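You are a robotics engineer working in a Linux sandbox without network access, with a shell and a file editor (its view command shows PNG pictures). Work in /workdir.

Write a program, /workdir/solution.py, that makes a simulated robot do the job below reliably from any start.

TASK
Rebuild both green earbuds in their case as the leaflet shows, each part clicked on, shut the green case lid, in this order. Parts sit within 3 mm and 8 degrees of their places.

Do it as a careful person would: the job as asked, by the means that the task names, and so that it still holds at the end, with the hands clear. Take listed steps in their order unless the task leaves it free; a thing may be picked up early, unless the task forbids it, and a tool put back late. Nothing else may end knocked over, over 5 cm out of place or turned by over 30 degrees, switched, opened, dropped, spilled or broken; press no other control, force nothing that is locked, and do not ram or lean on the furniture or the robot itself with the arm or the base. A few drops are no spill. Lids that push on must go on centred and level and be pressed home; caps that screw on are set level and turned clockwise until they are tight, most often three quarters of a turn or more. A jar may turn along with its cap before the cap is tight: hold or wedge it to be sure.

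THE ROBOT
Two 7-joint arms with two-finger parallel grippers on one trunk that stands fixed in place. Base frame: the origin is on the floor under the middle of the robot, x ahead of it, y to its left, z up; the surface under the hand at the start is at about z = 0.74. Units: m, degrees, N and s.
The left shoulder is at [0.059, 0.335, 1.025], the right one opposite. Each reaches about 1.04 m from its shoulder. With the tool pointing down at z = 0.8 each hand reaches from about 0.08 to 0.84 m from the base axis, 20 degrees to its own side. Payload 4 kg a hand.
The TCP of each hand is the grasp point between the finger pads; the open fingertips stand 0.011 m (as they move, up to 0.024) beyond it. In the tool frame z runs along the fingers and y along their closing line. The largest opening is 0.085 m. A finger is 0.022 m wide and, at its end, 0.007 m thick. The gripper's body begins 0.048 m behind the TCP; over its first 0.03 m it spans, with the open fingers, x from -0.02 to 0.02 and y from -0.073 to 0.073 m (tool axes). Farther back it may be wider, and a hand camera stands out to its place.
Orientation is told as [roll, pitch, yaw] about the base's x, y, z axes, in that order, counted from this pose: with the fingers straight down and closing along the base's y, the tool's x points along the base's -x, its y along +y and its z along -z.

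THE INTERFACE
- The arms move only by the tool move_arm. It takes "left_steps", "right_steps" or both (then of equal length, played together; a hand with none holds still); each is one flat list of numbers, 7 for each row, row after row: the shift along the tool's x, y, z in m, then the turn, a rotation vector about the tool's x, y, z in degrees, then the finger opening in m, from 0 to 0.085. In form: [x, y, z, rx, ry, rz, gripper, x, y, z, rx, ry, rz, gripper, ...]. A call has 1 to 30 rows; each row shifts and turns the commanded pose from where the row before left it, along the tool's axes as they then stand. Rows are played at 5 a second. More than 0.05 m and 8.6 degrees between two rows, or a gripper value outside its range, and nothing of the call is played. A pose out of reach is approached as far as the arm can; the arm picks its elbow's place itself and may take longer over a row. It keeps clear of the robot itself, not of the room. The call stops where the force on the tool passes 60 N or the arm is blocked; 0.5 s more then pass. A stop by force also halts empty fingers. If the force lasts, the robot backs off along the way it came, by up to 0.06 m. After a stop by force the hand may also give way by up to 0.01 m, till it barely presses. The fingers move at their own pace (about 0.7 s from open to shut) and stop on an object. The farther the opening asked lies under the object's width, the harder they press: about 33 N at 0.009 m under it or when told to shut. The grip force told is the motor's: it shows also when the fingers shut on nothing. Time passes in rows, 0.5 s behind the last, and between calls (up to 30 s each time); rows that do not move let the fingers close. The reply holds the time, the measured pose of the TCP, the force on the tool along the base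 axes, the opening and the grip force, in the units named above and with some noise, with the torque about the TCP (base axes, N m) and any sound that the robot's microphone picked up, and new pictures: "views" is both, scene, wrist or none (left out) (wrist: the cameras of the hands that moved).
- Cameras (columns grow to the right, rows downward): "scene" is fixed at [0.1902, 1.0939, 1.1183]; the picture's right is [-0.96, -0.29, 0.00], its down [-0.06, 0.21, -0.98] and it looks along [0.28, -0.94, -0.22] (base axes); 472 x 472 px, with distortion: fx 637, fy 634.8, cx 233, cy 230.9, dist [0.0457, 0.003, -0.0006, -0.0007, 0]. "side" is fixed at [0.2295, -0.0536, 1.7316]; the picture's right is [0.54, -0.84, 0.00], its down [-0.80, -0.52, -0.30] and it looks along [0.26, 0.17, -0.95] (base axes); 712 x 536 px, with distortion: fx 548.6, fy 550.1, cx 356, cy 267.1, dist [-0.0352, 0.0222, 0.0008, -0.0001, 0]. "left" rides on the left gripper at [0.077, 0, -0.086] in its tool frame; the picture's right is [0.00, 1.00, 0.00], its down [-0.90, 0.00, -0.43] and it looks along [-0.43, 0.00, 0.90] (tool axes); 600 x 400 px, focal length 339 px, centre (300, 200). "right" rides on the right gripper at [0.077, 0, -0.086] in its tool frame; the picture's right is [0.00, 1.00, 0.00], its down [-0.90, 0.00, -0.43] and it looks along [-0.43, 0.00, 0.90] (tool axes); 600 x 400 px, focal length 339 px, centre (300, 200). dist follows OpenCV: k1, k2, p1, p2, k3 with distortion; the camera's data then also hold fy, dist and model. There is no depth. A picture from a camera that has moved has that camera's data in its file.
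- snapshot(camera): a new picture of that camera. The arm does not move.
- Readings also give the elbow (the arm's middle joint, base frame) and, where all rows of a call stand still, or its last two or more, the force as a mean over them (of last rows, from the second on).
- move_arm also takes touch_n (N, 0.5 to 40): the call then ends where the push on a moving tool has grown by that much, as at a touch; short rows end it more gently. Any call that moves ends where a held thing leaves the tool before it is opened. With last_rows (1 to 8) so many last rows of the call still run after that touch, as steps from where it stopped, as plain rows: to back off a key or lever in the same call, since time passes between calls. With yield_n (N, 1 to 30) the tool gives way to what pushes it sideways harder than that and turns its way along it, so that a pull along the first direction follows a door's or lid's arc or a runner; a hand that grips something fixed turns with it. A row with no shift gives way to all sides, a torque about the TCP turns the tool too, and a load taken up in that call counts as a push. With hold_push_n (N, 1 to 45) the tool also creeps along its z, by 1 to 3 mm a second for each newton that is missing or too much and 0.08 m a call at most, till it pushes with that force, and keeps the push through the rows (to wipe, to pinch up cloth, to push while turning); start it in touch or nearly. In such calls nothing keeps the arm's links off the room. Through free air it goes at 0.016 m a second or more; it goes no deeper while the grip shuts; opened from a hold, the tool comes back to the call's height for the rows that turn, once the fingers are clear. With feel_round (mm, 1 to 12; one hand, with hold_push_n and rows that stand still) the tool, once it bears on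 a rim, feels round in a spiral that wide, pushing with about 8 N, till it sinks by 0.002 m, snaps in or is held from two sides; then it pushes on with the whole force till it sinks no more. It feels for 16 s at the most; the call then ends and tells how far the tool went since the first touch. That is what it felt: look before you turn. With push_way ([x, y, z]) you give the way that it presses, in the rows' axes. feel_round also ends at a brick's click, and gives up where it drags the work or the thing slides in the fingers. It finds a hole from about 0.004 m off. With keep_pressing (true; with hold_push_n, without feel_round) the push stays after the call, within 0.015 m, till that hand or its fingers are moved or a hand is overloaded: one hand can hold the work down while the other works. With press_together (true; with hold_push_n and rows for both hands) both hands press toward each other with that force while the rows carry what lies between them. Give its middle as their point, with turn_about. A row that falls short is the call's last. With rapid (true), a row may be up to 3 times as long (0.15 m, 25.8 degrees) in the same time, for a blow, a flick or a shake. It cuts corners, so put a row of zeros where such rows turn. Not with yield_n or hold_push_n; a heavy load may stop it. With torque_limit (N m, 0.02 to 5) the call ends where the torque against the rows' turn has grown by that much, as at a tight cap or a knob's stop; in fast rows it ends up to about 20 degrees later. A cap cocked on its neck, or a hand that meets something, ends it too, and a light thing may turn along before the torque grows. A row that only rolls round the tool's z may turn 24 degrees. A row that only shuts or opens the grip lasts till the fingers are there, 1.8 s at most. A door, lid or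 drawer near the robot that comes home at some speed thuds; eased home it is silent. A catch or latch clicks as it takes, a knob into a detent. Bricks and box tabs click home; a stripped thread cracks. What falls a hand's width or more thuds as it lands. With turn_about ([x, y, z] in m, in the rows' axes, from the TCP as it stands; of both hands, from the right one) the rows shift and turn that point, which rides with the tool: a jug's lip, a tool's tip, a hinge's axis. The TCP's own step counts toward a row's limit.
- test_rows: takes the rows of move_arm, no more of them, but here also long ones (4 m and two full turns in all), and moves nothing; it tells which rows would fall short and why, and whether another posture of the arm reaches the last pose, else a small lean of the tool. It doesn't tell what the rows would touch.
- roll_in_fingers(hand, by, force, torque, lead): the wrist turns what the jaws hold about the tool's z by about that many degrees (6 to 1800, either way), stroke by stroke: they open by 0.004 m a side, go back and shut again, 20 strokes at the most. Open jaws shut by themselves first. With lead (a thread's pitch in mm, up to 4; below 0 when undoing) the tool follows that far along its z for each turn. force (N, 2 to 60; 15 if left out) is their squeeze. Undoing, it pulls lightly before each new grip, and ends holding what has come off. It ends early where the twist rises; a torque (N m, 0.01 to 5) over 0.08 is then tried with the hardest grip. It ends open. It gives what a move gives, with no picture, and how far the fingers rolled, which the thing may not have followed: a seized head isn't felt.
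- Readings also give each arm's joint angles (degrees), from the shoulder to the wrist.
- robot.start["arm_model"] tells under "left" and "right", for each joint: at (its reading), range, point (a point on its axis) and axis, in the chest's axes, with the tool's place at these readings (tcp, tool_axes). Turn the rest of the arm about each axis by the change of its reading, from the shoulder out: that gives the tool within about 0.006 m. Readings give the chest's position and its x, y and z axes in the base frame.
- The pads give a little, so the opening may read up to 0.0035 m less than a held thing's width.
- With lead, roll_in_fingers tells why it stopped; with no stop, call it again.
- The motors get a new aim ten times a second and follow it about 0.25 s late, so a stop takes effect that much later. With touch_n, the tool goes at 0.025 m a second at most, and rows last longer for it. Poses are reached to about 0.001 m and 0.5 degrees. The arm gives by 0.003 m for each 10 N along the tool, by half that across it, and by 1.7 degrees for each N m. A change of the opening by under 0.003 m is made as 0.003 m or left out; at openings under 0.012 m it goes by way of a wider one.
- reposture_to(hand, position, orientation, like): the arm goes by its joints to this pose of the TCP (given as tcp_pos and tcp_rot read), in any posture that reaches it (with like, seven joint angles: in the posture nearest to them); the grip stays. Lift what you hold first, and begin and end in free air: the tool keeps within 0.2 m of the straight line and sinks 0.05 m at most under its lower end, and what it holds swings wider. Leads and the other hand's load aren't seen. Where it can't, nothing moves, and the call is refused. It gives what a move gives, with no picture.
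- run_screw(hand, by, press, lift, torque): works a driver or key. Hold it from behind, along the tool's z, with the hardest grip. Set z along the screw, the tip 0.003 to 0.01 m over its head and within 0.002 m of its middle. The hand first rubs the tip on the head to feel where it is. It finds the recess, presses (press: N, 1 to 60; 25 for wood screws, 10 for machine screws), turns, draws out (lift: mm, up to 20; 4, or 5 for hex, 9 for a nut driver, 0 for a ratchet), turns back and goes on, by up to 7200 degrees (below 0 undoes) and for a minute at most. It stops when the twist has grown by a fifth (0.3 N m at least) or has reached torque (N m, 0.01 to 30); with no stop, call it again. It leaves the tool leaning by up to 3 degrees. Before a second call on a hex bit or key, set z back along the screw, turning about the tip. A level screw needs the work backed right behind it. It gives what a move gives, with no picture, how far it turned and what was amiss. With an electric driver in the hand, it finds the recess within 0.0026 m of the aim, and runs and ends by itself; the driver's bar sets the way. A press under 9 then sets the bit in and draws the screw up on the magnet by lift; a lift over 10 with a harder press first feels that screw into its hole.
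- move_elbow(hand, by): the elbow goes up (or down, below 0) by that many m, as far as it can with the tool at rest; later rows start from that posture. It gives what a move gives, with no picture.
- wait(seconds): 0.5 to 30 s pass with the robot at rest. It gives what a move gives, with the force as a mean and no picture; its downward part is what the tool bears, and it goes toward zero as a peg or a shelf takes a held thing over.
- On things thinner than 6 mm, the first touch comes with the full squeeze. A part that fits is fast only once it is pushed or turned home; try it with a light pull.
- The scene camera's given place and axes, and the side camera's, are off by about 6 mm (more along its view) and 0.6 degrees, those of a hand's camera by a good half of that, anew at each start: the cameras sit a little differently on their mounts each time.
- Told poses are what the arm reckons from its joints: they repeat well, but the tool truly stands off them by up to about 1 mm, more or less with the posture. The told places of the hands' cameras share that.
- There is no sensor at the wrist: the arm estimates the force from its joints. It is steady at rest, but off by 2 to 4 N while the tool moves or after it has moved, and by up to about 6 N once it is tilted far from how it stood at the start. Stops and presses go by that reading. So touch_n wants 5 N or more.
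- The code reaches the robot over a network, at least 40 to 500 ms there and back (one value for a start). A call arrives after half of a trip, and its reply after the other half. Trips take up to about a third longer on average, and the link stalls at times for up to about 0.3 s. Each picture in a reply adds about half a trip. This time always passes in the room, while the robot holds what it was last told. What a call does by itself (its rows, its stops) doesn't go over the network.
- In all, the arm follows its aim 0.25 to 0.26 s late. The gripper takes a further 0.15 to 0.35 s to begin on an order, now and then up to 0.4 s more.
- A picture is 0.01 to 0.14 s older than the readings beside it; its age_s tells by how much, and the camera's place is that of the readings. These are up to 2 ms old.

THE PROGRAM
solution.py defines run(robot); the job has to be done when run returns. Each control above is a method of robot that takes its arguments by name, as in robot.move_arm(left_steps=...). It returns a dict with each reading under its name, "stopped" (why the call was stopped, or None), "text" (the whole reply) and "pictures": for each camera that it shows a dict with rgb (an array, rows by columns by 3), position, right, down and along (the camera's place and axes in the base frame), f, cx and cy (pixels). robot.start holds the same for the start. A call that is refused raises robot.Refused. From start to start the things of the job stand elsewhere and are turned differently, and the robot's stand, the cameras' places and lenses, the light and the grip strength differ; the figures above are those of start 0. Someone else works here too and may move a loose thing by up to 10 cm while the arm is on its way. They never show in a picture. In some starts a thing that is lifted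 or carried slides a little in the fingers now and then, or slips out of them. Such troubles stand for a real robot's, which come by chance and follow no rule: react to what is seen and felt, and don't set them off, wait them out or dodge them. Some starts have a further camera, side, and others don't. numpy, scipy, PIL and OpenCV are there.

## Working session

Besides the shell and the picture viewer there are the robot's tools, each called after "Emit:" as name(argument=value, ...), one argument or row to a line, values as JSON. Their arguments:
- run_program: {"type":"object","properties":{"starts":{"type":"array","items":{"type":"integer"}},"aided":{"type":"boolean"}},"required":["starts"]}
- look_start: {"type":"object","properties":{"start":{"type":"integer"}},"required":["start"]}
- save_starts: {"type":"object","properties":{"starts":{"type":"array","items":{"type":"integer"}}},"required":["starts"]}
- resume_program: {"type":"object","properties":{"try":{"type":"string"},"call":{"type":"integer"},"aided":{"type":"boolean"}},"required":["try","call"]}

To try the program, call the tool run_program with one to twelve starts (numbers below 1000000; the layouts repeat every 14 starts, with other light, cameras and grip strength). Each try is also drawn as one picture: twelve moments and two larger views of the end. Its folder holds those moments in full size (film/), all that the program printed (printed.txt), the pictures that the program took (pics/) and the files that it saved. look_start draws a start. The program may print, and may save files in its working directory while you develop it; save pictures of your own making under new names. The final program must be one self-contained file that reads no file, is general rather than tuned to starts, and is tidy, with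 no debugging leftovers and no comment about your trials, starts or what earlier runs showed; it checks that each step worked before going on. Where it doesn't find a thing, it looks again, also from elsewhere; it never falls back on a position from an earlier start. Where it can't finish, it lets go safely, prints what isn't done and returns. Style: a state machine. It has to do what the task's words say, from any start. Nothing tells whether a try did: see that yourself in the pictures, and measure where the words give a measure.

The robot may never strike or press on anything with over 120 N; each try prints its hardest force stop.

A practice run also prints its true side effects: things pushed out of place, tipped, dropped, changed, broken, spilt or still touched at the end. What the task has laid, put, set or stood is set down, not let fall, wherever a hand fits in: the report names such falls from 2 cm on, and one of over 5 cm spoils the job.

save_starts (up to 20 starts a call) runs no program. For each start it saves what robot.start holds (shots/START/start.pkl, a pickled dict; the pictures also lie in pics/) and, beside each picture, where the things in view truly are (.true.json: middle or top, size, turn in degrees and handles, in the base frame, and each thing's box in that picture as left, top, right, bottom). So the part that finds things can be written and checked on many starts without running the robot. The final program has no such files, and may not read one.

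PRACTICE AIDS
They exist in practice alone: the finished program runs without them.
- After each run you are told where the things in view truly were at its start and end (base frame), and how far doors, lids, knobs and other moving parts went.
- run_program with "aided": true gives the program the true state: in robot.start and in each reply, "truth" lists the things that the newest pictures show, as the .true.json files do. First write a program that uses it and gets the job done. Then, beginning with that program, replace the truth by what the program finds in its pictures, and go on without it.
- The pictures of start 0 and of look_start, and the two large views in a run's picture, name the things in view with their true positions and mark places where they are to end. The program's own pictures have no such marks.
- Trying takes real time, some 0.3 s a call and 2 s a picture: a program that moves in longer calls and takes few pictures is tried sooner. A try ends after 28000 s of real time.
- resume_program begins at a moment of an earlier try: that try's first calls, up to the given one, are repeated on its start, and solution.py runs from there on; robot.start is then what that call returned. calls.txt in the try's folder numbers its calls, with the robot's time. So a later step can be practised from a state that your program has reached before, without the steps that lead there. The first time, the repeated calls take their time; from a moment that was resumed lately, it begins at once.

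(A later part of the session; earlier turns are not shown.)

```bash
cd /workdir && cat src/c_see.py
```

```text
# ---------------------------------------------------------------------------------------- seeing

FOCUS, CENTRE = 339.2, np.array([299.5, 199.5])
END_REACH = np.arange(-4.5, 4.5, 0.1)
MAT_COLOUR, BENCH_COLOUR = np.array([170.0, 77.0, 55.0]), np.array([70.0, 70.0, 70.0])


def grown(mask, radius):
    """The mask dilated by radius, or eroded if that is below 0."""
    disc = cv2.getStructuringElement(cv2.MORPH_ELLIPSE, (2 * abs(radius) + 1,) * 2)
    return (cv2.dilate if radius > 0 else cv2.erode)(mask.astype(np.uint8), disc) > 0


def blobs(mask, least):
    """The connected pieces of a mask with at least that many cells, largest first."""
    count, labels, stats, _ = cv2.connectedComponentsWithStats(mask.astype(np.uint8))
    order = sorted(range(1, count), key=lambda i: -stats[i, cv2.CC_STAT_AREA])
    return [labels == i for i in order if stats[i, cv2.CC_STAT_AREA] >= least]


def sampled(image, pixels):
    return cv2.remap(image, pixels.astype(np.float32), None, cv2.INTER_LINEAR)


def to_pixels(seen):
    return CENTRE + FOCUS * seen[..., :2] / np.maximum(seen[..., 2:], 5.0)


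def coverage(rgb, core):
    """The share of each pixel that the colour of the core covers, against what lies round it."""
    def mean_over(mask):
        weight = cv2.GaussianBlur(mask.astype(np.float32), (0, 0), 2.0)
        return cv2.GaussianBlur(rgb * mask[..., None], (0, 0), 2.0) / (weight[..., None] + 1e-9)

    inner, outer = grown(core, -1), grown(core, 1)
    own = mean_over(inner + np.float32(0.05) * core)
    other = mean_over(~grown(core, 2) + np.float32(0.02) * ~core)
    share = np.sum((rgb - other) * (own - other), 2) / (np.sum((own - other) ** 2, 2) + 1)
    return np.where(grown(core, -2), 1, np.clip(share, 0, 1) * grown(outer, 1))


class Shot:
    """A picture of a hand's camera, with the place that it was taken from."""

    def __init__(self, hand, picture=None):
        picture = picture or hand.picture()
        self.rgb = picture['rgb'].astype(np.float32)
        axes = picture_axes(picture) @ hand.told_lens_axes.T
        self.tool = Frame(hand.tcp + TIP * axes[:, 2], axes)
        self.lens = Frame(self.tool.out(hand.lens_place), axes @ hand.lens_axes)
        self.opening = hand.opening
        self.hidden = np.zeros(self.rgb.shape[:2], bool)
        for side in (-1, 1):
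            inner, back = self.opening / 2, drawn_back(self.opening)
            for half, outer, near, far in ((PAD_HALF, PAD_THICK, 0, 38), (15, 34, 33, 60), (21, 34, 48, 85)):
                corners = product((-half, half), (side * inner, side * (inner + outer)), (-back - near, -back - far))
                self.hidden |= self.outline(self.tool.out(list(corners)))
        self.hidden = grown(self.hidden, 1)

    def pixels(self, points):
        return to_pixels(self.lens.into(points))

    def outline(self, points):
        mask = np.zeros(self.rgb.shape[:2], np.uint8)
        hull = cv2.convexHull(np.round(16 * self.pixels(points)).astype(np.int32))
        return cv2.fillConvexPoly(mask, hull, 1, shift=4) > 0

    def ground(self, pixels, height):
        rays = np.concatenate([(pixels - CENTRE) / FOCUS, np.ones_like(pixels[..., :1])], -1) @ self.lens.axes.T
        return self.lens.place + rays * (height - self.lens.place[2]) / np.minimum(rays[..., 2:], -0.05)

    def shows(self, points):
        return sampled((~self.hidden).astype(np.float32), self.pixels(points)[None])[0] > 0.99

    def sort_colours(self, bench):
        """Evens out light and colour cast against the mat and the bench, then tells the colours apart."""
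        rows, columns = np.indices(self.hidden.shape)
        off_mat = (np.abs(bench.mat.into(self.ground(np.dstack([columns, rows]), MAT_TOP))[..., :2]) - MAT_SIZE / 2).max(2)
        ratio = self.rgb / np.where(off_mat[..., None] < 0, MAT_COLOUR, BENCH_COLOUR)
        plain = ~self.hidden & (np.abs(np.log(ratio + 1e-3)).max(2) < 0.4) & (off_mat < 200)
        gain = np.median(ratio[plain], 0) if plain.sum() > 500 else np.ones(3)
        glare = np.clip((self.rgb.max(2, keepdims=True) - 235) / 20, 0, 1)
        self.even = (self.rgb / (gain + glare * (gain.mean() - gain))).astype(np.float32)
        red, green, blue = cv2.split(cv2.GaussianBlur(self.even, (0, 0), 0.6))
        greenness = (green - red) / (green + red + 20)
        yellowness = green - blue - 0.25 * (red - green)
        is_green = (greenness > 0.05) & (yellowness > 5)
        is_green |= grown(grown(is_green, 6), -6) & (green > 150) & (greenness > -0.05)
        is_gold = (yellowness > 20) & ~grown(is_green, 2)
        is_blue = (yellowness < -16) & (green < 150)
        coloured = is_green | is_gold | is_blue
        is_grey = (greenness > -0.12) & ~coloured
        is_pale = is_grey & (green > 112) & ~grown(is_green, 1)
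        is_dark = is_grey & (green <= 112)
        is_blue |= (green < 70) & (blue > 0.6 * red + 4) & (off_mat < -2)
        self.cores = [is_green, is_gold, is_blue, is_pale, is_dark, is_gold | is_grey & (green > 80), is_grey]

        lid = grown(self.outline(bench.case.out(LID)), 2)
        shapes = [bench.case.out(np.vstack([CASE_RING, CASE_RING - 6 * UP]))]
        case = grown(sum(map(self.outline, shapes + [part.frame.out(part.kind.hull) for part in bench.built])), 2)
        prints = grown(sum(self.outline(bench.mat.out(points)) for points in PRINTS), 2) & ~coloured
        self.blind = [self.hidden | lid | unsure for unsure in (case, False, False, prints, prints, prints, prints)]
        floor = np.where(is_grey | coloured | is_blue, is_dark & (off_mat > -3), off_mat < 5)
        self.things = ~(floor | self.hidden | lid | case | prints)
        return self

    def evidence(self, point):
        """For each colour, from -1 to 1, how well the pixels round the point show it; 0 where they cannot tell."""
        half = int(FOCUS * 48 / np.linalg.norm(point - self.lens.place))
        corner = np.clip(self.pixels(point) - half, 0, np.array(self.hidden.shape[::-1]) - 8).astype(int)
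        window = np.s_[corner[1]:corner[1] + 2 * half, corner[0]:corner[0] + 2 * half]
        layers = [(2 * coverage(self.even[window], core[window]) - 1) * ~blind[window]
                  for core, blind in zip(self.cores, self.blind)]
        layers = [cv2.GaussianBlur(layer.astype(np.float32), (0, 0), 0.7) for layer in layers]
        return Evidence(self.lens, corner - 1, np.pad(layers, ((0, 0), (1, 1), (1, 1))))

    def sort_things(self):
        """Splits what is not floor into blobs that may be parts, large things, and scraps of either at an edge."""
        edge = grown(np.pad(self.hidden[1:-1, 1:-1], 1, constant_values=True), 2)
        small, large, cut = [], np.zeros_like(edge), np.zeros_like(edge)
        for blob in blobs(grown(grown(self.things, 1), -1), 20):
            if np.ptp(self.ground(np.argwhere(blob)[:, ::-1], MAT_TOP), axis=0).max() > 85:
                large |= blob
            elif (blob & edge).any():
                cut |= blob
            else:
                small.append(blob)
        return small, large, cut


Evidence = namedtuple('Evidence', 'lens corner layers')
Part = namedtuple('Part', 'kind frame score match')


def strongest_edges(rgb, pixels, normals, reach):
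    """Where, and how strongly, the colour changes most along each normal."""
    steps = np.arange(-reach - 1, reach + 1.01, 0.25)
    lines = pixels[:, None] + steps[:, None] * normals[:, None]
    along = normals[:, None, ::-1] * [-1, 1]
    profile = sum(sampled(rgb, lines + k * along) for k in (-1, 0, 1)) / 3
    change = gaussian_filter1d(np.linalg.norm(profile[:, 8:] - profile[:, :-8], axis=2), 1.5, axis=1)
    steps, rows = steps[4:-4], np.arange(len(pixels))
    peak = np.argmax(change * np.exp(-(steps / reach) ** 2 / 2), 1)
    for _ in range(4):
        peak = np.clip(peak, 1, len(steps) - 2)
        before, best, after = (change[rows, peak + k] for k in (-1, 0, 1))
        found = steps[peak] + 0.25 * np.clip((before - after) / np.minimum(2 * (before - 2 * best + after), -1e-6), -1, 1)
        peak = peak + np.argmax([before, best, after], 0) - 1
    return pixels + found[:, None] * normals, best


def fit_edges(shots, drawn, values, reaches, trust):
    """Finds the values at which the edges drawn(shot, values) lie on those of the pictures.

    An edge is a pair of pixels close together. Also gives the share of the edges that were found.
    """
    start = values
    for reach in reaches:
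        targets = []
        for shot in shots:
            pixels, onward = drawn(shot, values)
            normals = unit(onward - pixels)[:, ::-1] * [1, -1]
            found, strength = strongest_edges(shot.rgb, pixels, normals, reach)
            targets.append((shot, found, normals * np.clip(strength / 40, 0, 1)[:, None]))

        def misses(trial):
            return np.concatenate([np.sum((drawn(shot, trial)[0] - found) * normals, 1)
                                   for shot, found, normals in targets] + [(trial - start) * trust])

        values = least_squares(misses, values, loss='cauchy', f_scale=reach / 6).x
    weights = np.concatenate([np.linalg.norm(normals, axis=1) for _, _, normals in targets])
    return values, np.mean((np.abs(misses(values)[:len(weights)]) < 0.7 * weights) & (weights > 0.25))


def finger_edges(opening):
    """Points on the outline of the finger pads, and points just beside them, in the tool's frame."""
    inner, outer, tip = opening / 2 + 0.09, opening / 2 + 6.59, -4.03 - drawn_back(opening)
    top, half = tip - 33.95, 11.04
    lines = [((half, inner + 1.5, tip), (half, outer, tip), 5), ((half, outer, tip), (half, outer + 0.12, top), 14),
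             ((-11, inner, tip - 2), (-11, inner, top), 14), ((half, inner + 2, top), (half, outer, top), 4)]
    shares = [np.linspace(0.12, 0.88, count)[:, None] for _, _, count in lines]
    return [np.vstack([(np.add(a, (share + ahead) * np.subtract(b, a))) * [1, side, 1]
                       for (a, b, _), share in zip(lines, shares) for side in (-1, 1)]) for ahead in (0, 0.01)]


def fit_lens(hand, shots):
    """Corrects the camera's mount until the fingers show where they are."""
    def mount(values):
        return Frame(hand.lens_place + values[3:], hand.lens_axes @ spin('xyz', values[:3]))

    def drawn(shot, values):
        return [to_pixels(mount(values).into(points)) for points in finger_edges(shot.opening)]

    shifts = np.array(list(product(np.arange(-6, 6.1, 0.75), np.arange(-6, 6.1, 0.75), np.arange(-15, 15.1, 1.5))))
    lined_up = 0
    for shot in shots:
        redness = cv2.GaussianBlur(np.clip(shot.rgb[..., 0] - shot.rgb[..., 1], 20, 50), (0, 0), 2.0)
        seen = mount(np.zeros(6)).into(finger_edges(shot.opening)[0])
        lined_up += sampled(np.hypot(*np.gradient(redness)), to_pixels(seen - shifts[:, None])).sum(1)
    start = np.r_[0, 0, 0, hand.lens_axes @ shifts[np.argmax(lined_up)]]
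    values, share = fit_edges(shots, drawn, start, (5, 4, 3, 2, 2), np.repeat([0.5, 0.03], 3))
    return mount(values), share


def fit_outline(shots, ring, guess, reaches, keep):
    """The frame on the bench in which the kept points of a ring lie on edges of the pictures."""
    ends = ring, ring + 0.02 * (np.roll(ring, -1, 0) - np.roll(ring, 1, 0))
    kept = {shot: keep & shot.shows(guess.out(ring)) for shot in shots}

    def drawn(shot, values):
        return [shot.pixels(on_bench(*values).out(points[kept[shot]])) for points in ends]

    shots = [shot for shot in shots if kept[shot].sum() > 8]
    if not shots:
        return guess, 0.0
    values, share = fit_edges(shots, drawn, np.array([*guess.place[:2], guess.yaw]), reaches, 0.02)
    return on_bench(*values), share


def red_patch(shot):
    """The outline on the bench of the largest red patch of a picture, if there is one."""
    red, green, blue = cv2.split(cv2.GaussianBlur(shot.rgb, (0, 0), 1.0))
    for patch in blobs((red > 1.6 * green + 5) & (red > 1.6 * blue) & (green < 2.2 * blue), 2500):
        return shot.ground(np.argwhere(patch)[::7, ::-1], MAT_TOP)[:, :2].astype(np.float32)


def agreement(kind, places, turns, views, skip=1):
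    """The area, in square mm a view, that speaks for each pose less that which speaks against it; and their sum."""
    score, area = 0.0, 0.0
    points, normals = kind.points[::skip], skip * kind.normals[::skip]
    skyward = np.clip(2.5 * turns[:, 2].astype(np.float32) @ unit(normals).T - 0.75, 0, 1)
    weights = np.where(kind.metal[::skip], skyward, np.float32(1))
    for lens, corner, layers in views:
        axes = np.swapaxes(lens.axes.T @ turns, 1, 2).astype(np.float32)
        seen = points @ axes + lens.into(places).astype(np.float32)[:, None]
        eyes = np.einsum('kij,ki->kj', turns, unit(lens.place - places)).astype(np.float32)
        facing = weights * np.maximum(eyes @ normals.T, 0)
        pixels = np.clip(to_pixels(seen) - corner, 0, np.array(layers.shape[:0:-1]) - 1)
        pixels[..., 1] += kind.colours[::skip] * layers.shape[1]
        shown = facing * sampled(layers.reshape(-1, layers.shape[2]), pixels)
        score, area = score + shown.sum(1), area + np.abs(shown).sum(1)
    return score / len(views), area / len(views)


def climb(kind, views, poses, start, steps):
    """Betters the values that poses(values) turns into places and turns, until the pictures agree best."""
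    probes = np.vstack([np.zeros(len(start)), np.diag(steps), -np.diag(steps)])

    def cost(scaled):
        places, turns, penalty = poses(start + scaled * steps + probes)
        costs = penalty - agreement(kind, places, turns, views)[0]
        return float(costs[0]), (costs[1:len(start) + 1] - costs[len(start) + 1:]).astype(float) / 2

    best = minimize(cost, np.zeros(len(start)), jac=True, method='L-BFGS-B',
                    options={'maxfun': 40, 'ftol': 1e-4, 'gtol': 0.01, 'maxls': 5})
    places, turns, _ = poses((start + best.x * steps)[None])
    score, area = agreement(kind, places, turns, views)
    return Part(kind, Frame(places[0], turns[0]), -best.fun, score[0] / max(area[0], 15.0))


def lowest(kind, turns):
    return (turns[:, 2] @ kind.hull.T).min(1)


def fit_lying(kind, views, middles, floor, tilt=0.0):
    """The best pose, starting from these middles, for a part that lies on the floor, rolled over by tilt."""
    def poses(values):
        turns = spin('z', values[:, 2:]) @ spin('x', tilt)
        places = np.c_[values[:, :2] - (turns @ kind.middle)[:, :2], floor - lowest(kind, turns)]
        return places, turns, 0.0

    period = kind.symmetry if tilt in (0, 180) else 360
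    trials = np.array([(*middle[:2], yaw) for middle in middles for yaw in np.arange(0, max(period, 1), 20.0)])
    start = trials[np.argmax(agreement(kind, *poses(trials)[:2], views[:2], skip=7)[0])]
    return climb(kind, views, poses, start, np.array([0.25, 0.25, 1.5]))


def fit_free(part, views, floor, roll=0.0):
    """The best pose near that of the part, however it leans."""
    kind, middle = part.kind, part.frame.out(part.kind.middle)
    axes = part.frame.axes @ spin('x', roll)
    middle[2] = max(middle[2], floor - lowest(kind, axes[None])[0] + (axes @ kind.middle)[2])

    def poses(values):
        turns = axes @ Rotation.from_rotvec(values[:, 3:], degrees=True).as_matrix()
        places = values[:, :3] - turns @ kind.middle
        sunk = np.maximum(floor - 0.3 - places[:, 2] - lowest(kind, turns), 0)
        lean = np.degrees(np.arccos(np.clip(turns[:, 2] @ part.frame.axes[2], -1, 1)))
        return places, turns, 10 * sunk ** 2 + 0.002 * abs(part.score) * np.hypot(lean, 2)

    steps = np.array([0.25, 0.25, 0.35, *np.degrees(0.7 / np.hypot(np.roll(kind.size, 1), np.roll(kind.size, 2)))])
    return climb(kind, views, poses, np.r_[middle, 0, 0, 0], steps)


def fit_shifted(part, views):
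    """The part shifted over the floor as fits best."""
    def poses(values):
        return part.frame.place + values @ np.eye(2, 3), np.tile(part.frame.axes, (len(values), 1, 1)), 0.0

    return climb(part.kind, views, poses, np.zeros(2), np.full(2, 0.25))


def end_lines(kind, frame, lens):
    """Two short lines along a part, outward through the ends of its outline as seen from the lens."""
    rows = to_pixels(lens.into(frame.out(kind.hull)))[:, 1]
    ends = kind.hull[[rows.argmin(), rows.argmax()]] * [1, 0, 1]
    return frame.out(ends[:, None] + np.sign(ends[:, None] * [1, 0, 0]) * END_REACH[:, None])


def slide_in_fingers(shot, kind, held):
    """How far toward the camera's far side each end of a held part shows, against the red of the mat."""
    lines = end_lines(kind, shot.tool.carrying(held), shot.lens)
    redness = cv2.blur(shot.even[..., 0] - shot.even[..., 1], (5, 1))
    rises = gaussian_filter1d(sampled(redness, shot.pixels(lines)), 4, axis=1, order=1)
    return np.where(rises.max(1) > 1.5, END_REACH[rises.argmax(1)] * [-1, 1], np.inf)


def likelihood(part):
    """The score, less a little for a part that is not the right way up."""
    return part.score - 0.1 * abs(part.score) * (part.frame.tilt > 45)


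def middle_of(part):
    return part.frame.out(part.kind.middle)


def around(point, reach):
    return point + np.array(list(product((-reach, 0, reach), (-reach, 0, reach), (0,))))


def lying_fits(mark, views, middles, floor):
    return [fit_lying(kind, views, middles, floor, roll) for kind in LEAFLET_ORDER if kind.mark == mark for roll in kind.rolls]


def identify(shot, blob, shots, bench):
    """The part that explains a blob best, in the pictures that show its place."""
    seen = shot.ground(np.argwhere(blob)[:, ::-1], MAT_TOP + 1)
    point = seen.mean(0)
    near = sorted(shots, key=lambda other: (other is not shot, np.linalg.norm(other.lens.place - point)))
    views = [other.evidence(point) for other in near if other.shows(point[None])[0]][:3]
    middles = 3.0 * np.unique(np.round(seen[:, :2] / 3.0), axis=0)
    for mark in (GREEN, BLUE, LIGHT):
        if shot.cores[mark][blob].mean() > 0.2:
            return max(lying_fits(mark, views, middles, bench.floor(point)), key=likelihood)


def find_parts(shots, bench):
    """All loose parts that the pictures show, the surest first."""
    spots = [(shot, blob, shot.ground(np.argwhere(blob).mean(0)[::-1], MAT_TOP))
             for shot in shots for blob in shot.sort_things()[0]]
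    parts = []
    for shot, blob, point in sorted(spots, key=lambda spot: np.linalg.norm(spot[0].lens.place - spot[2])):
        pixel_area = (np.linalg.norm(shot.lens.place - point) / FOCUS) ** 2
        while bench.clutter.under(point, 7) < BENCH + 18 and shot.shows(point[None])[0]:
            explained = sum((shot.outline(part.frame.out(part.kind.hull)) for part in parts), np.zeros(blob.shape))
            rest = blobs(blob & ~grown(explained, 3), 25 / pixel_area)
            part = rest and identify(shot, rest[0], shots, bench)
            if (not part or part.match < (-0.2 if part.kind is BOARD else 0.18) or abs(part.score) < 1
                    or any(np.linalg.norm(middle_of(part) - middle_of(other)) < 5 for other in parts)):
                break
            parts.append(part)
    return sorted(parts, key=lambda part: -part.match)


def examine(part, shots, bench):
    """The part as close pictures show it, and whether it stands upright by itself on an even floor."""
    point = middle_of(part)
    views, floor = [shot.evidence(point) for shot in shots], bench.floor(point)
    fits = lying_fits(part.kind.mark, views, around(point, 2.5), floor)
    lying = max(fits, key=likelihood)
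    if np.all(np.abs(bench.relief(without=part).under(lying.frame.out(lying.kind.points), 1) - floor) < 0.1):
        upright = lying.frame.tilt < 1
        return (lying if upright or not lying.kind.round else fit_free(lying, views, floor)), upright
    fits = [fit for fit in fits if fit.kind is lying.kind]
    floor = min(bench.floor(corner) for corner in lying.frame.out(lying.kind.hull))
    leaning = [fit_free(fit, views, floor) for fit in fits] + [fit_free(fits[0], views, floor, roll) for roll in (-45, 45)]
    return max(leaning, key=likelihood), False


class Relief:
    """Heights over a grid of square millimetres."""
    SHAPE = (850, 1150)

    def __init__(self, corner, heights):
        self.corner, self.widened = corner, {0: heights.astype(np.float32)}

    def cells(self, points):
        cells = (points[..., :2] - self.corner).astype(int)
        return np.clip(cells[..., 0], 0, self.SHAPE[0] - 1), np.clip(cells[..., 1], 0, self.SHAPE[1] - 1)

    def plus(self, *clouds):
        heights = self.widened[0].copy()
        for points in clouds:
            np.maximum.at(heights, self.cells(points), points[:, 2].astype(np.float32))
        return Relief(self.corner, heights)

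    def under(self, points, margin):
        """The greatest height within the margin round each point."""
        if margin not in self.widened:
            disc = np.hypot(*np.mgrid[-margin:margin + 1, -margin:margin + 1]) < margin + 0.5
            self.widened[margin] = cv2.dilate(self.widened[0], disc.astype(np.uint8))
        return self.widened[margin][self.cells(points)]


class Bench:
    """What is known of the mat, the case, the parts and whatever else is in the way."""

    def __init__(self, mat):
        self.mat, self.case = mat, Frame(mat.out(CASE_ON_MAT), mat.axes)
        self.clutter = Relief(mat.place[:2] - (420, 650), np.full(Relief.SHAPE, BENCH))
        self.loose, self.built = [], []
        self.mat_points = np.vstack([plate(MAT_SIZE, 0, 0, MAT_TOP - BENCH), fixture_points()])
        self.case_points = np.vstack([plate(CASE_SIZE, 0, 0, RIM_TOP - BENCH), LID])

    def floor(self, point):
        return MAT_TOP if np.all(np.abs(self.mat.into(point)[:2]) < MAT_SIZE / 2) else BENCH

    def relief(self, without=None):
        parts = [part.frame.out(part.kind.points) for part in self.loose + self.built if part is not without]
        return self.clutter.plus(self.mat.out(self.mat_points), self.case.out(self.case_points), *parts)

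    def map_clutter(self, shots):
        """Guesses heights for all that is not seen to be open floor.

        Thin things lie low, a bright sheet may lean up steeply, other wide things rise at once.
        """
        places = np.dstack([*(np.indices(Relief.SHAPE) + self.clutter.corner[:, None, None]), np.full(Relief.SHAPE, BENCH)])
        nearest, seen = np.full(Relief.SHAPE, np.inf), np.zeros((*Relief.SHAPE, 3), np.float32)
        for shot in shots:
            _, large, cut = shot.sort_things()
            layers = sampled(np.dstack([~(shot.hidden | cut), ~large, shot.even.min(2) > 95]).astype(np.float32), shot.pixels(places))
            distance = np.where(layers[..., 0] > 0.99, np.linalg.norm(places - shot.lens.place, axis=2), np.inf)
            seen[distance < nearest] = layers[distance < nearest]
            nearest = np.minimum(nearest, distance)
        on_mat = self.mat.into(places)[..., :2]
        free = (seen[..., 1] > 0.5) & (np.abs(on_mat) < MAT_SIZE / 2 + 275).all(2)
        free &= grown(blobs(grown(free, -15), 0)[0], 21)
        wide = grown(grown(~free, -12), 15) & ~free
        sheet = grown(grown(grown(seen[..., 2] > 0.5, 2), -10), 30) | (on_mat[..., 0] < -MAT_SIZE[0] / 2)
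        depth = cv2.distanceTransform(wide.astype(np.uint8), cv2.DIST_L2, 5)
        self.clutter = Relief(self.clutter.corner, BENCH + ~free * np.minimum(9 + 42 * (wide & ~sheet) + 1.8 * depth, 170))
```

```bash
cd /workdir && cat src/d_plan.py && cat dev/trace.py dev/resume.py dev/log.sh dev/build.sh dev/x_pull.py && ls dev runs
```

```text
# -------------------------------------------------------------------------------------- planning

CARRY = 38.0                # height of the fingertips over the bench on the way
GATE = np.array([-75.0, 0.0, CARRY])    # in front of the case, in its frame
WIDE_BERTH, CLOSE_BERTH = 7, 4
PITCHES = (-35, -22, -12, 0, 12, 22, 35, 48, 62)

Grip = namedtuple('Grip', 'hand pose opening squeeze floor lift held')


@lru_cache(64)
def hand_points(opening, fingers=True):
    """The hand as a stack of level slices, in the tool's frame."""
    half = opening / 2
    slices = [(0, -11, 11, half + 7), (16, -11, 11, half + 7)] * fingers
    slices += [(33, -11, 11, half + 7), (40, -15, 15, half + 19), (47, -15, 15, half + 31), (68, -20, 20, max(half + 31, 55)),
               (88, -20, 20, 71), (98, 30, 95, 48), (102, -46, 46, 66), (150, -48, 95, 55), (220, -50, 50, 50)]
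    return np.array([(x, y, -height) for height, low, high, side in slices
                     for x in np.linspace(low, high, int((high - low) / 9) + 2)
                     for y in np.linspace(-side, side, int(side / 4.5) + 2)])


@lru_cache(64)
def pad_points(width, opening):
    """The ends and edges of both pads, all the way from open to shut on a part, in the tool's frame."""
    profile = [(x, 0.0) for x in np.linspace(-PAD_HALF, PAD_HALF, 16)]
    profile += [(side * PAD_HALF, -height) for side in (-1, 1) for height in np.arange(1.5, 34, 2)]
    return np.array([(x, side * y, z) for x, z in profile for side in (-1, 1)
                     for y in np.arange(opening / 2 + PAD_THICK, width / 2, -1.6)])


def keeps_off(relief, points, margin):
    return np.all(points[..., 2] > relief.under(points, margin) + margin, axis=-1)


def is_clear(relief, cloud, pose, margin=WIDE_BERTH):
    return keeps_off(relief, tool_at(pose).out(cloud), margin)


def find_route(hand, start, goal, cloud, relief, case):
    """Poses that lead up from start, clear of everything and as low as may be, to a pose over the goal."""
    corners = case.out([(-80, 0, 0), (-80, 95, 0), (-80, -95, 0), (15, 105, 0), (15, -105, 0), (100, 105, 0), (100, -105, 0)])
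    legs = {}

    def passable(a, b, margin):
        key = (*a, *b, margin)
        if key not in legs:
            legs[key] = all(hand.reaches(pose) and is_clear(relief, cloud, pose, margin) for pose in [a, b] + between(a, b, 8.0))
        return legs[key]

    for rise, margin in [*product((CARRY, 48), (WIDE_BERTH, CLOSE_BERTH)), *product((65, 90, 130, 185), (WIDE_BERTH,))]:
        height = BENCH + rise
        first, last = at_least(start, height), at_least(goal, height)
        early, late = ([pose_at([*corner[:2], height], *end[3:]) for corner in corners] for end in (start, goal))
        detours = [[early[a], late[a], late[b]] for a, b in product(range(len(corners)), repeat=2)]
        detours += [[early[a], early[b], late[b]] for a, b in product(range(len(corners)), repeat=2) if a != b]
        routes = [np.array([first, *detour, last]) for detour in [[]] + detours]
        for route in sorted(routes, key=lambda route: np.linalg.norm(np.diff(route[:, :3], axis=0), axis=1).sum()):
            if all(passable(a, b, margin) for a, b in zip(route, route[1:])):
                return [route[0]] + [b for a, b in zip(route, route[1:]) if np.abs(a - b).max() > 0.1]
    return None


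def lens_over(hand, place, relief=None):
    """A pose that brings the camera to this place, leaning no more than the arm's reach asks."""
    for pitch in (0, -10, -20, -30):
        pose = pose_at(place - attitude(0, pitch) @ hand.lens_place, 0, pitch)
        if hand.reaches(pose) and (relief is None or is_clear(relief, hand_points(WIDE_OPEN), pose)):
            return pose
    return None


def look_poses(hand, part, relief):
    """Poses from which the camera sees a part, the best first, each with its line of sight."""
    point, cloud, options = middle_of(part), hand_points(WIDE_OPEN), []
    spots = part.frame.out(part.kind.middle + np.outer([-0.45, 0, 0.45], [part.kind.size[0], 0, 0]))
    for yaw, pitch, distance, pixel in product(hand.sign * np.array([0, 45, 90, 135, 180, 270]), (0, -12, -25),
                                               (158, 205, 265), ((155, 85), (445, 85), (300, 240))):
        axes = attitude(yaw, pitch)
        sight = axes @ hand.lens_axes @ unit(np.append(pixel - CENTRE, FOCUS))
        pose = pose_at(point - distance * sight - axes @ hand.lens_place, yaw, pitch)
        if hand.reaches(pose) and is_clear(relief, cloud, pose):
            rays = spots[:, None] - np.arange(1.0, 110)[:, None] * sight
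            blocked = (relief.under(rays, 0) > rays[..., 2] + 1).any(1).mean()
            slant = np.degrees(np.arccos(-sight[2]))
            if blocked < 0.7:
                options.append((distance / 50 + abs(yaw) / 50 - pitch / 12 + max(0, slant - 35) / 6 + 5 * blocked, pose, sight))
    return [option[1:] for option in sorted(options, key=lambda option: option[0])]


def grip_point(kind):
    """Where in the tool's frame a part's origin is when it is held by its recipe."""
    return np.array([PAD_HALF if kind.recipe.pitch else 0.0, 0.0, kind.recipe.lift])


def seating_pose(kind, well, case, held=None):
    """The pose at which the hand holds a part in its seat."""
    axes = attitude(case.yaw, kind.recipe.pitch)
    seat = case.out([kind.seat[0], well, kind.seat[1]])
    return pose_at(seat - axes @ (grip_point(kind) if held is None else held), case.yaw, kind.recipe.pitch)


def serves_case(hand, kind, case):
    return all(hand.reaches(shifted(seating_pose(kind, well, case), [4, 0, 30])) for well in WELLS)


def recipe_grips(hand, part, relief):
    """The grips with which an upright part can go straight into its seat, the best first."""
    kind, recipe, floor = part.kind, part.kind.recipe, part.frame.place[2]
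    yaws = np.arange(0, 360, 15.0) if kind.round else part.frame.yaw + np.arange(0, 360, kind.symmetry)
    options = []
    for yaw, narrowing in product(hand.own_yaw(yaws), (0, 2.5)):
        opening = max(recipe.opening - narrowing, 12)
        pose = pose_at(part.frame.place - attitude(yaw, recipe.pitch) @ grip_point(kind), yaw, recipe.pitch)
        pads = tool_at(shifted(pose, -recipe.lift * UP)).out(pad_points(recipe.squeeze + 2, opening))
        room = [margin for margin in (1, 2, 4) if np.all(relief.under(pads, margin) < np.maximum(pads[:, 2] - 0.7, floor + 0.1))]
        if room and hand.reaches(pose) and is_clear(relief, hand_points(opening, False), pose, CLOSE_BERTH):
            level = Frame(part.frame.place, spin('z', yaw))
            grip = Grip(hand, pose, opening, recipe.squeeze, floor, recipe.lift, tool_at(pose).seeing(level))
            options.append((abs(yaw) / 90 + narrowing / 2 - len(room), grip))
    return [grip for _, grip in sorted(options, key=lambda option: option[0])]


def holds_on(part):
    """Ways to close the fingers on a part: their heading, the points between them, and how far they will turn it."""
    kind, lean, all_round = part.kind, part.frame.axes[:, 2], np.arange(0, 360, 30.0)
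    if kind.round:
        yaws = np.degrees(np.arctan2(lean[1], lean[0])) + np.array([0, 180]) if 12 < part.frame.tilt < 168 else all_round
        return [(yaw, kind.handle, 0) for yaw in yaws]
    holds = [(part.frame.yaw + turn + twist, kind.handle, twist) for turn in (0, 180) for twist in (0, -15, 15, -30, 30)]
    if kind is BODY:
        return holds + [(yaw, ~kind.handle, 0) for yaw in all_round]
    return holds + [(part.frame.yaw + turn, kind.handle, 0) for turn in (90, 270)]


def flanks_of(points, yaw):
    """Where the two pads meet these points; a short flank counts only with its middle."""
    across, ahead = attitude(yaw)[:, 1], attitude(yaw)[:, 0]
    flanks = [points[side * points @ across > (side * points @ across).max() - 0.5] for side in (-1, 1)]
    return [flank - (np.ptp(flank @ ahead) < 10) * np.outer((flank - flank.mean(0)) @ ahead, ahead) for flank in flanks]


def best_release(part, pose):
    """The lean at which to set a part down that was taken at this pose, and how far it is from ideal."""
    held = tool_at(pose).seeing(part.frame)
    options = []
    for pitch in PITCHES:
        frame = Frame(np.zeros(3), attitude(0, pitch)).carrying(held)
        drop = frame.out(part.kind.hull)[:, 2].min() + PAD_HALF * abs(np.sin(np.radians(pitch)))
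        flaw = np.interp(frame.tilt, (0, 30, 58, 115, 135), (0, 0.35, 3, 3.2, 6)) + np.interp(drop, (2, 18, 21), (0, 2, 9))
        options.append((flaw + 0.006 * abs(pitch), pitch))
    return min(options)


def moving_grips(hand, part, relief):
    """Grips for taking a part, however it lies, to an open spot: (worth, grip, lean for setting it down)."""
    return [option for yaw, handle, twist in holds_on(part) for option in grips_along(hand, part, relief, hand.own_yaw(yaw), handle, twist)]


def grips_along(hand, part, relief, yaw, handle, twist):
    """Slides the pads along one heading at every lean, each time as low as they can go, and rates their hold."""
    kind, across = part.kind, attitude(yaw)[:, 1]
    floor = relief.under(part.frame.out(kind.hull), 0).min()
    relief = relief.plus(part.frame.out(kind.points[~handle])) if kind is BODY else relief
    span = np.ptp(part.frame.out(kind.points[handle]) @ across)
    axes = spin('z', twist) @ part.frame.axes
    part = part._replace(frame=Frame(part.frame.place, axes))
    flanks = flanks_of(part.frame.out(kind.points[handle]), yaw)
    near, far = (flank.mean(0) for flank in flanks)
    width = np.ptp(kind.points[handle], axis=0)[np.argmax(np.abs(across @ axes))]
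    squeeze = width - (3.2 if width > 8 else 1.3)
    handicap = 0.03 * abs(twist) + 3 * max(0, abs(far - near)[2] / width - 0.3)
    places = (near + far) / 2 * [1, 1, 0] + np.outer(np.arange(-21, 21.1, 1.5), attitude(yaw)[:, 0])
    for pitch, (slack, margin, price) in product(PITCHES, ((8, 2, 0.0), (7, 1, 0.5), (4.5, 1, 1.1))):
        if kind is BOARD and pitch == 0:
            continue
        axes, opening = attitude(yaw, pitch), span + slack
        pads = places[:, None] + pad_points(width, opening) @ axes.T
        under, lift = relief.under(pads, margin), min(kind.recipe.lift, 1.3 if pitch else np.inf)
        least = floor + lift - pads[0, :, 2].min()
        heights = np.maximum((under + 0.7 * (under > floor + 0.1) - pads[..., 2]).max(1), least)
        tips = places + heights[:, None] * UP
        inside = [np.minimum(-seen[..., 2], PAD_HALF - np.abs(seen[..., 0])) for seen in ((flank - tips[:, None]) @ axes for flank in flanks)]
        depth, cover = np.minimum(*[side.max(1) for side in inside]), np.minimum(*[(side > 0).mean(1) for side in inside])
        worths = np.minimum(depth, 3) + cover - price - handicap - 0.006 * abs(pitch)
        fitting = np.flatnonzero(depth > 0.8)
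        fitting = fitting[keeps_off(relief, tips[fitting, None] + hand_points(opening, False) @ axes.T, CLOSE_BERTH)]
        for i in fitting[np.argsort(-worths[fitting])][:12:2]:
            pose = pose_at(tips[i], yaw, pitch)
            if hand.reaches(pose):
                flaw, release = best_release(part, pose)
                touches = floor if heights[i] < least + 0.05 else None
                yield worths[i] - flaw, Grip(hand, pose, opening, squeeze, touches, lift, tool_at(pose).seeing(part.frame)), release


def open_spots(bench, relief, room):
    """Places with an even floor all round them, the handiest first."""
    heights = relief.plus(bench.mat.out(PRINTS[0] + UP)).widened[0]
    spots = []
    for floor in (MAT_TOP, BENCH):
        clearing = cv2.distanceTransform((np.abs(heights - floor) < 0.1).astype(np.uint8), cv2.DIST_L2, 5)
        for x, y in product(range(-180, 1, 10), range(-160, 161, 10)):
            spot = bench.case.out([x, y, floor - BENCH])
            if clearing[relief.cells(spot)] > room:
                cost = np.hypot(x - GATE[0], y) / 100 + 1.2 * (floor == BENCH) - min(clearing[relief.cells(spot)], 36) / 25
                spots.append((cost, spot))
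    return [spot for _, spot in sorted(spots, key=lambda spot: spot[0])]


def showing_pose(hand, kind, held, bench, relief):
    """A pose near the case in which both ends of the held part show against the bare mat, if there is one."""
    marked = relief.plus(bench.mat.out(PRINTS[0] + UP))
    for x, y in sorted(product(range(-110, -39, 5), range(-150, 151, 10)), key=lambda spot: np.hypot(spot[0] - GATE[0], spot[1])):
        pose = pose_at(bench.case.out([x, y, CARRY]), bench.case.yaw, kind.recipe.pitch)
        lens = tool_at(pose).carrying(Frame(hand.lens_place, hand.lens_axes))
        rays = end_lines(kind, tool_at(pose).carrying(held), lens)[:, len(END_REACH) // 4::5] - lens.place
        behind = lens.place + rays * (MAT_TOP - lens.place[2]) / rays[..., 2:]
        bare = np.all(marked.under(behind, 4) == MAT_TOP) and np.all(marked.under(behind, 0) == MAT_TOP)
        if bare and hand.reaches(pose) and is_clear(relief, hand_points(20), pose):
            return pose
    return None


def release_poses(hand, kind, held, pitch, bench, relief):
    """Poses that set a held part down on an open spot, handy for taking it again, the best first."""
    cloud, options, spots = hand_points(34, False), [], []
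    for spot in open_spots(bench, relief, max(23.5, kind.size[0] / 2 + 6)):
        if len(spots) < 8 and all(np.linalg.norm(spot - other) > 25 for other in spots):
            spots.append(spot)
    for (rank, spot), yaw in product(enumerate(spots), hand.own_yaw(np.arange(0, 360, 30.0))):
        frame = Frame(np.zeros(3), attitude(yaw, pitch)).carrying(held)
        lowest_point = min(frame.out(kind.hull)[:, 2].min(), -PAD_HALF * abs(np.sin(np.radians(pitch))))
        pose = pose_at(spot - [*frame.out(kind.middle)[:2], lowest_point], yaw, pitch)
        heading = 0 if kind.round else wrap(frame.yaw, kind.symmetry)
        if hand.reaches(pose) and is_clear(relief, cloud, pose, CLOSE_BERTH):
            options.append((rank / 3 + abs(heading) / 60 + abs(yaw) / 400, pose))
    return [pose for _, pose in sorted(options, key=lambda option: option[0])]


def lid_pushing_pose(case, angle, gap=0.0):
    """Where the edge of the shut fingertips lies on the back of the lid at this angle."""
    return pose_at(case.out(spin('y', angle) @ [-48, 0, LID_DEPTH + 1 + gap] + HINGE + [PAD_HALF, 0, 0]), case.yaw)


# ---- development tracing (not part of the final program)
import functools, pickle, time, traceback, builtins
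SHORT={'earbud body':BODY,'stick battery':BATTERY,'stem board':BOARD,'stem lid':STEM_LID,'earbud speaker':SPEAKER,'earbud dome':DOME,'soft ear tip':EAR_TIP}
class T: log=None; job=None; pics=0; calls=0; keep=[]
def P(*a): builtins.print(*a,file=T.log,flush=True)
def print(*a): P('!!',*a); builtins.print(*a)
def rel(p): return np.round(np.asarray(p)[:3]-T.job.bench.mat.out(CASE_ON_MAT),1) if T.job.bench else np.round(p,1)
def ps(p): return f'{rel(p)} y{p[3]:.0f} p{p[4]:.0f}'
def truth_near(point,kind=None):
    c=[t for t in T.job.hand.reply.get('truth',[]) if t['name'] in SHORT and (kind is None or SHORT[t['name']] is kind)]
    if not c: return ''
    t=min(c,key=lambda t:np.linalg.norm(1000*np.array(t['centre'])-point)); return f"| true {t['name'][-7:]} {rel(1000*np.array(t['centre']))} y{t['yaw']} T{t['tilt']}"
def pt(p): return f'{p.kind.name} {rel(middle_of(p))} y{p.frame.yaw:.0f} t{p.frame.tilt:.0f} s{p.score:.0f} m{p.match:.2f}'
def after(owner,name,show):
    f=getattr(owner,name) if owner else globals()[name]
    @functools.wraps(f)
    def g(*a,**k):
        r=f(*a,**k); show(r,*a,**k); return r
    setattr(owner,name,g) if owner else globals().__setitem__(name,g)
def hs(h): return f"{ps(h.pose)} f{h.push:.1f} o{h.opening:.1f} g{h.squeeze:.0f} {h.reply.get('heard') or ''}"
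def _pic(r,h): T.pics+=1
after(Hand,'picture',_pic)
after(Hand,'touch',lambda r,h,d:P('    touch',hs(h)))
after(Hand,'press',lambda r,h,d:P('    press',hs(h),'<',h.sounds.strip(),'>'))
after(Hand,'jaws',lambda r,h,o:o<60 and h.pose[2]<775 and P(f'    jaws {o:.1f}',hs(h)))
after(None,'examine',lambda r,*a:P('    seen',pt(r[0]),r[1],len(a[1]),f'pic{T.pics}',truth_near(middle_of(r[0]))))
after(None,'fit_shifted',lambda r,*a:P('    shifted',f'm{r.match:.2f} s{r.score:.0f}',(r.frame.place-a[0].frame.place)[:2].round(2),f'pic{T.pics}'))
after(None,'slide_in_fingers',lambda r,*a:P('    inhand',np.round(r,2),f'pic{T.pics}',truth_near(a[0].tool.place,a[1]),rel(a[0].tool.carrying(a[2]).out(a[1].middle))))
after(None,'find_parts',lambda r,*a:P('    found','; '.join(f"{p.kind.name[-5:]}{rel(middle_of(p))[:2].round().astype(int)}{p.match:.1f}" for p in r)))
after(None,'fit_outline',lambda r,*a:P('    outline',rel(r[0].place)[:2],f'{r[0].yaw:.1f} {r[1]:.2f} pic{T.pics}'))
after(Job,'begin',lambda r,j,g,rl:P('    grip',g.hand.side,ps(g.pose),f'o{g.opening:.1f} sq{g.squeeze:.1f} floor {g.floor} held',g.held.place.round(1),'->',rl is not None and ps(rl)))
def _state(name):
    f=getattr(Job,name)
    @functools.wraps(f)
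    def g(j):
        if name not in('choose','plan','confirm'): P(f"{name} {j.hand.side[0]} {j.steps[0][0].name if j.steps else ''} call {T.calls} t{j.hand.reply['time']:.0f} cpu{time.process_time():.0f}")
        if name=='confirm' and 'truth' in j.robot.start: j.hand.picture(); k,w=j.steps[0]; P('    done',f'pic{T.pics}',truth_near(j.bench.case.out([k.seat[0],w,k.seat[1]]),k))
        T.keep.append((T.calls,name,snapshot(j)))
        return f(j)
    setattr(Job,name,g)
for _n in [n for n in 'wake find_mat calibrate survey choose study plan grasp set_down bring insert press_home confirm shut_lid recover finish take_out reseat inspect search_near'.split() if hasattr(Job,n)]: _state(_n)
def plain(o):
    if isinstance(o,Kind): return ('@Kind',o.name)
    if isinstance(o,Hand): return ('@Hand',o.side)
    if isinstance(o,Relief): return ('@Relief',o.corner,T.reliefs.setdefault(id(o),(o,cv2.imencode('.png',np.round(o.widened[0]-BENCH).astype(np.uint8))[1].tobytes()))[1])
    if isinstance(o,Bench): return ('@Bench',{k:plain(getattr(o,k)) for k in('mat','case','clutter','loose','built')})
    if isinstance(o,Shot): return ('@Shot',o.n,plain(o.tool),plain(o.lens),o.opening)
    if hasattr(o,'_fields'): return ('@'+type(o).__name__,*map(plain,o))
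    if isinstance(o,(list,tuple)): return type(o)(map(plain,o))
    if isinstance(o,dict): return {plain(k):plain(v) for k,v in o.items()}
    return o
T.reliefs={}; T.fits=[]
def snapshot(j): return plain(({k:v for k,v in j.__dict__.items() if k not in('robot','hands','chance','wake')},[{k:getattr(h,k) for k in('asked','sunk','sounds','lens_place','lens_axes','told_lens_axes')} for h in j.hands]))
def _shot(r,s,*a): s.n=T.pics; T.shot=s
after(Shot,'__init__',_shot)
after(None,'examine',lambda r,*a:T.fits.append(('examine',plain((a,r)),T.job.hand.reply.get('truth'))))
after(None,'find_parts',lambda r,*a:T.fits.append(('find',plain((a,r)),None)))
after(None,'fit_shifted',lambda r,*a:T.fits.append(('shifted',plain(((a[0],T.shot,T.job.bench),r)),T.job.hand.reply.get('truth'))))
after(None,'slide_in_fingers',lambda r,*a:T.fits.append(('inhand',plain(((*a,T.job.bench),r)),T.job.hand.reply.get('truth'))))
def unplain(o,H,shot=None):
    u=lambda x:unplain(x,H,shot)
    if isinstance(o,tuple) and o and isinstance(o[0],str) and o[0][:1]=='@':
        t=o[0][1:]
        if t=='Kind': return {k.name:k for k in LEAFLET_ORDER}[o[1]]
        if t=='Hand': return H[o[1]=='right']
        if t=='Relief': return Relief(o[1],BENCH+cv2.imdecode(np.frombuffer(o[2],np.uint8),0))
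        if t=='Bench': d=u(o[1]); b=Bench(d['mat']); b.__dict__.update(d); return b
        if t=='Shot': return shot(*map(u,o[1:]))
        return globals()[t](*map(u,o[1:]))
    if isinstance(o,(list,tuple)): return type(o)(map(u,o))
    if isinstance(o,dict): return {u(k):u(v) for k,v in o.items()}
    return o
RESUME=None
def resumed(robot):
    import base64; name,(attrs,hands)=pickle.loads(base64.b64decode(RESUME)); j=Job.__new__(Job); j.robot=robot; j.chance=np.random.default_rng(1); j.hands=[]
    for side,d in zip(('left','right'),hands):
        h=Hand.__new__(Hand); h.robot,h.side,h.sign=robot,side,1 if side=='left' else -1; h.shoulder=SHOULDER*[1,h.sign,1]; h.__dict__.update(d); h.read(LAST); j.hands.append(h)
    j.__dict__.update(unplain(attrs,j.hands)); first=getattr(j,name); j.wake=lambda:first; return j
class Counted:
    def __init__(s,r): s.r=r
    def __getattr__(s,n):
        f=getattr(s.r,n)
        if n in('start','Refused'): return f
        def g(*a,**k): T.calls+=1; return f(*a,**k)
        return g
def run(robot):
    np.set_printoptions(suppress=True,linewidth=200); T.log=open('log.txt','w'); global LAST
    if RESUME: LAST=robot.start if 'left_tcp_pos' in robot.start else robot.wait(seconds=0.5)
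    T.job=resumed(Counted(robot)) if RESUME else Job(Counted(robot))
    try: T.job.run()
    except Exception: print(traceback.format_exc()[-1500:])
    pickle.dump((T.keep,T.fits),open('states.pkl','wb'))
    P('end call',T.calls,'cpu',round(time.process_time()))
"""resume.py RUN CALL [state] [extra.py]: builds solution.py that goes on from the state begun at that call"""
import sys,glob,pickle,base64,os
d='/workdir/runs/'+sys.argv[1]; keep,_=pickle.load(open(d+'/states.pkl','rb'))
c,name,snap=[k for k in keep if k[0]==int(sys.argv[2])][-1]
os.system('sh /workdir/dev/build.sh'); name=sys.argv[3] if len(sys.argv)>3 else name
open('/workdir/solution.py','a').write(f"\nRESUME={base64.b64encode(pickle.dumps((name,snap)))!r}\n"+(open(sys.argv[4]).read() if len(sys.argv)>4 else ''))
print(d.split('/')[-1],c,name)
# log.sh RUNDIR [from-pattern] [lines]: compact log
sed -e 's/  */ /g; s/ cpu[0-9]*//; s/\[ /[/g; s/ *\]/]/g; s/| true [a-z ]*/|/; s/stick //; s/earbud //; s/ call / c/' /workdir/runs/$1/log.txt | grep -v "^ found" | sed -n "/${2:-.}/,\$p" | head -${3:-60}
cd /workdir; if [ "$1" = final ]; then cat src/[a-e]_*.py > solution.py; else cat src/[a-e]_*.py dev/trace.py > solution.py; fi; python3 -m py_compile solution.py && rm -rf __pycache__
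def show(j,names):
    j.hand.picture(); c=j.bench.case.place
    P('   T','; '.join(f"{t['name'][-5:]} {rel(1000*np.array(t['centre']))} {t['yaw']:.0f} T{t['tilt']}" for t in j.hand.reply['truth'] if t['name'] in names and np.linalg.norm(1000*np.array(t['centre'])-c)<45))
def experiment(j):
    h=j.hand; names=('stem lid','earbud body','stem board','stick battery'); case=j.bench.case
    def put(well):
        p=pose_at(case.out([11,well,20.5]),0); h.go(at_least(h.pose,BENCH+30),at_least(p,BENCH+30),p,step=8.); h.settle(p,across=.25,along=.8); h.sounds=''; h.touch(6); h.press(9); s='snap' in h.sounds; h.go(shifted(p,4*UP),step=3.); show(j,names); return s
    for well in (13.5,13.5,-13.5):
        if put(well): return
    # turn it round on the mat
    p=pose_at(case.out([-60,0,14]),0); h.go(at_least(h.pose,BENCH+38),at_least(p,BENCH+38),at_least(pose_at(p[:3],180),BENCH+38),pose_at(p[:3],180)); h.touch(8); z=h.pose[2]; h.ease(); h.jaws(18)
    h.go(at_least(h.pose,BENCH+38),at_least(p,BENCH+38),p); h.settle(pose_at([*p[:2],z+.5],0)); h.jaws(6.5)
    put(13.5)
Job.experiment=experiment
dev:
ba.py
base.py
build.sh
cal.pkl
cal.py
collect.py
crop.py
data.py
e1.py
e2.py
e3.py
e4.py
e5.py
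fing.py
fing2.py
fx.pkl
glob_fit.py
gx0.pkl
gx1.pkl
lay.py
log.sh
m1.py
mos.py
off.py
prep.py
rep.py
resume.py
sub.py
t1.py
t10.py
t11.py
t12.py
t13.py
t2.py
t20.py
t21.py
t22.py
t3.py
t4.py
t5.py
t6.py
t7.py
t8.py
t9.py
trace.py
x0.npy
x_board.py
x_pull.py
x_settle.py

runs:
002_start0
003_start0
004_start0
005_start0
006_start0
007_start12
007_start14
007_start2
007_start22
008_start10
009_start12
009_start4
010_start4
011_start4
012_start4
013_start4
013_start8
014_start12
014_start4
015_start4
016_start4
016_start8
017_start4
017_start8
018_start4
019_start4
020_start28
020_start31
021_start42
021_start43
021_start44
021_start45
021_start46
021_start47
021_start48
022_start49
022_start50
022_start51
022_start52
022_start53
022_start54
022_start55
023_start2
024_start2
025_start2
026_start2
027_start2
028_start1
028_start2
029_start2
030_start2
031_start1
031_start2
032_start2
033_start2
```

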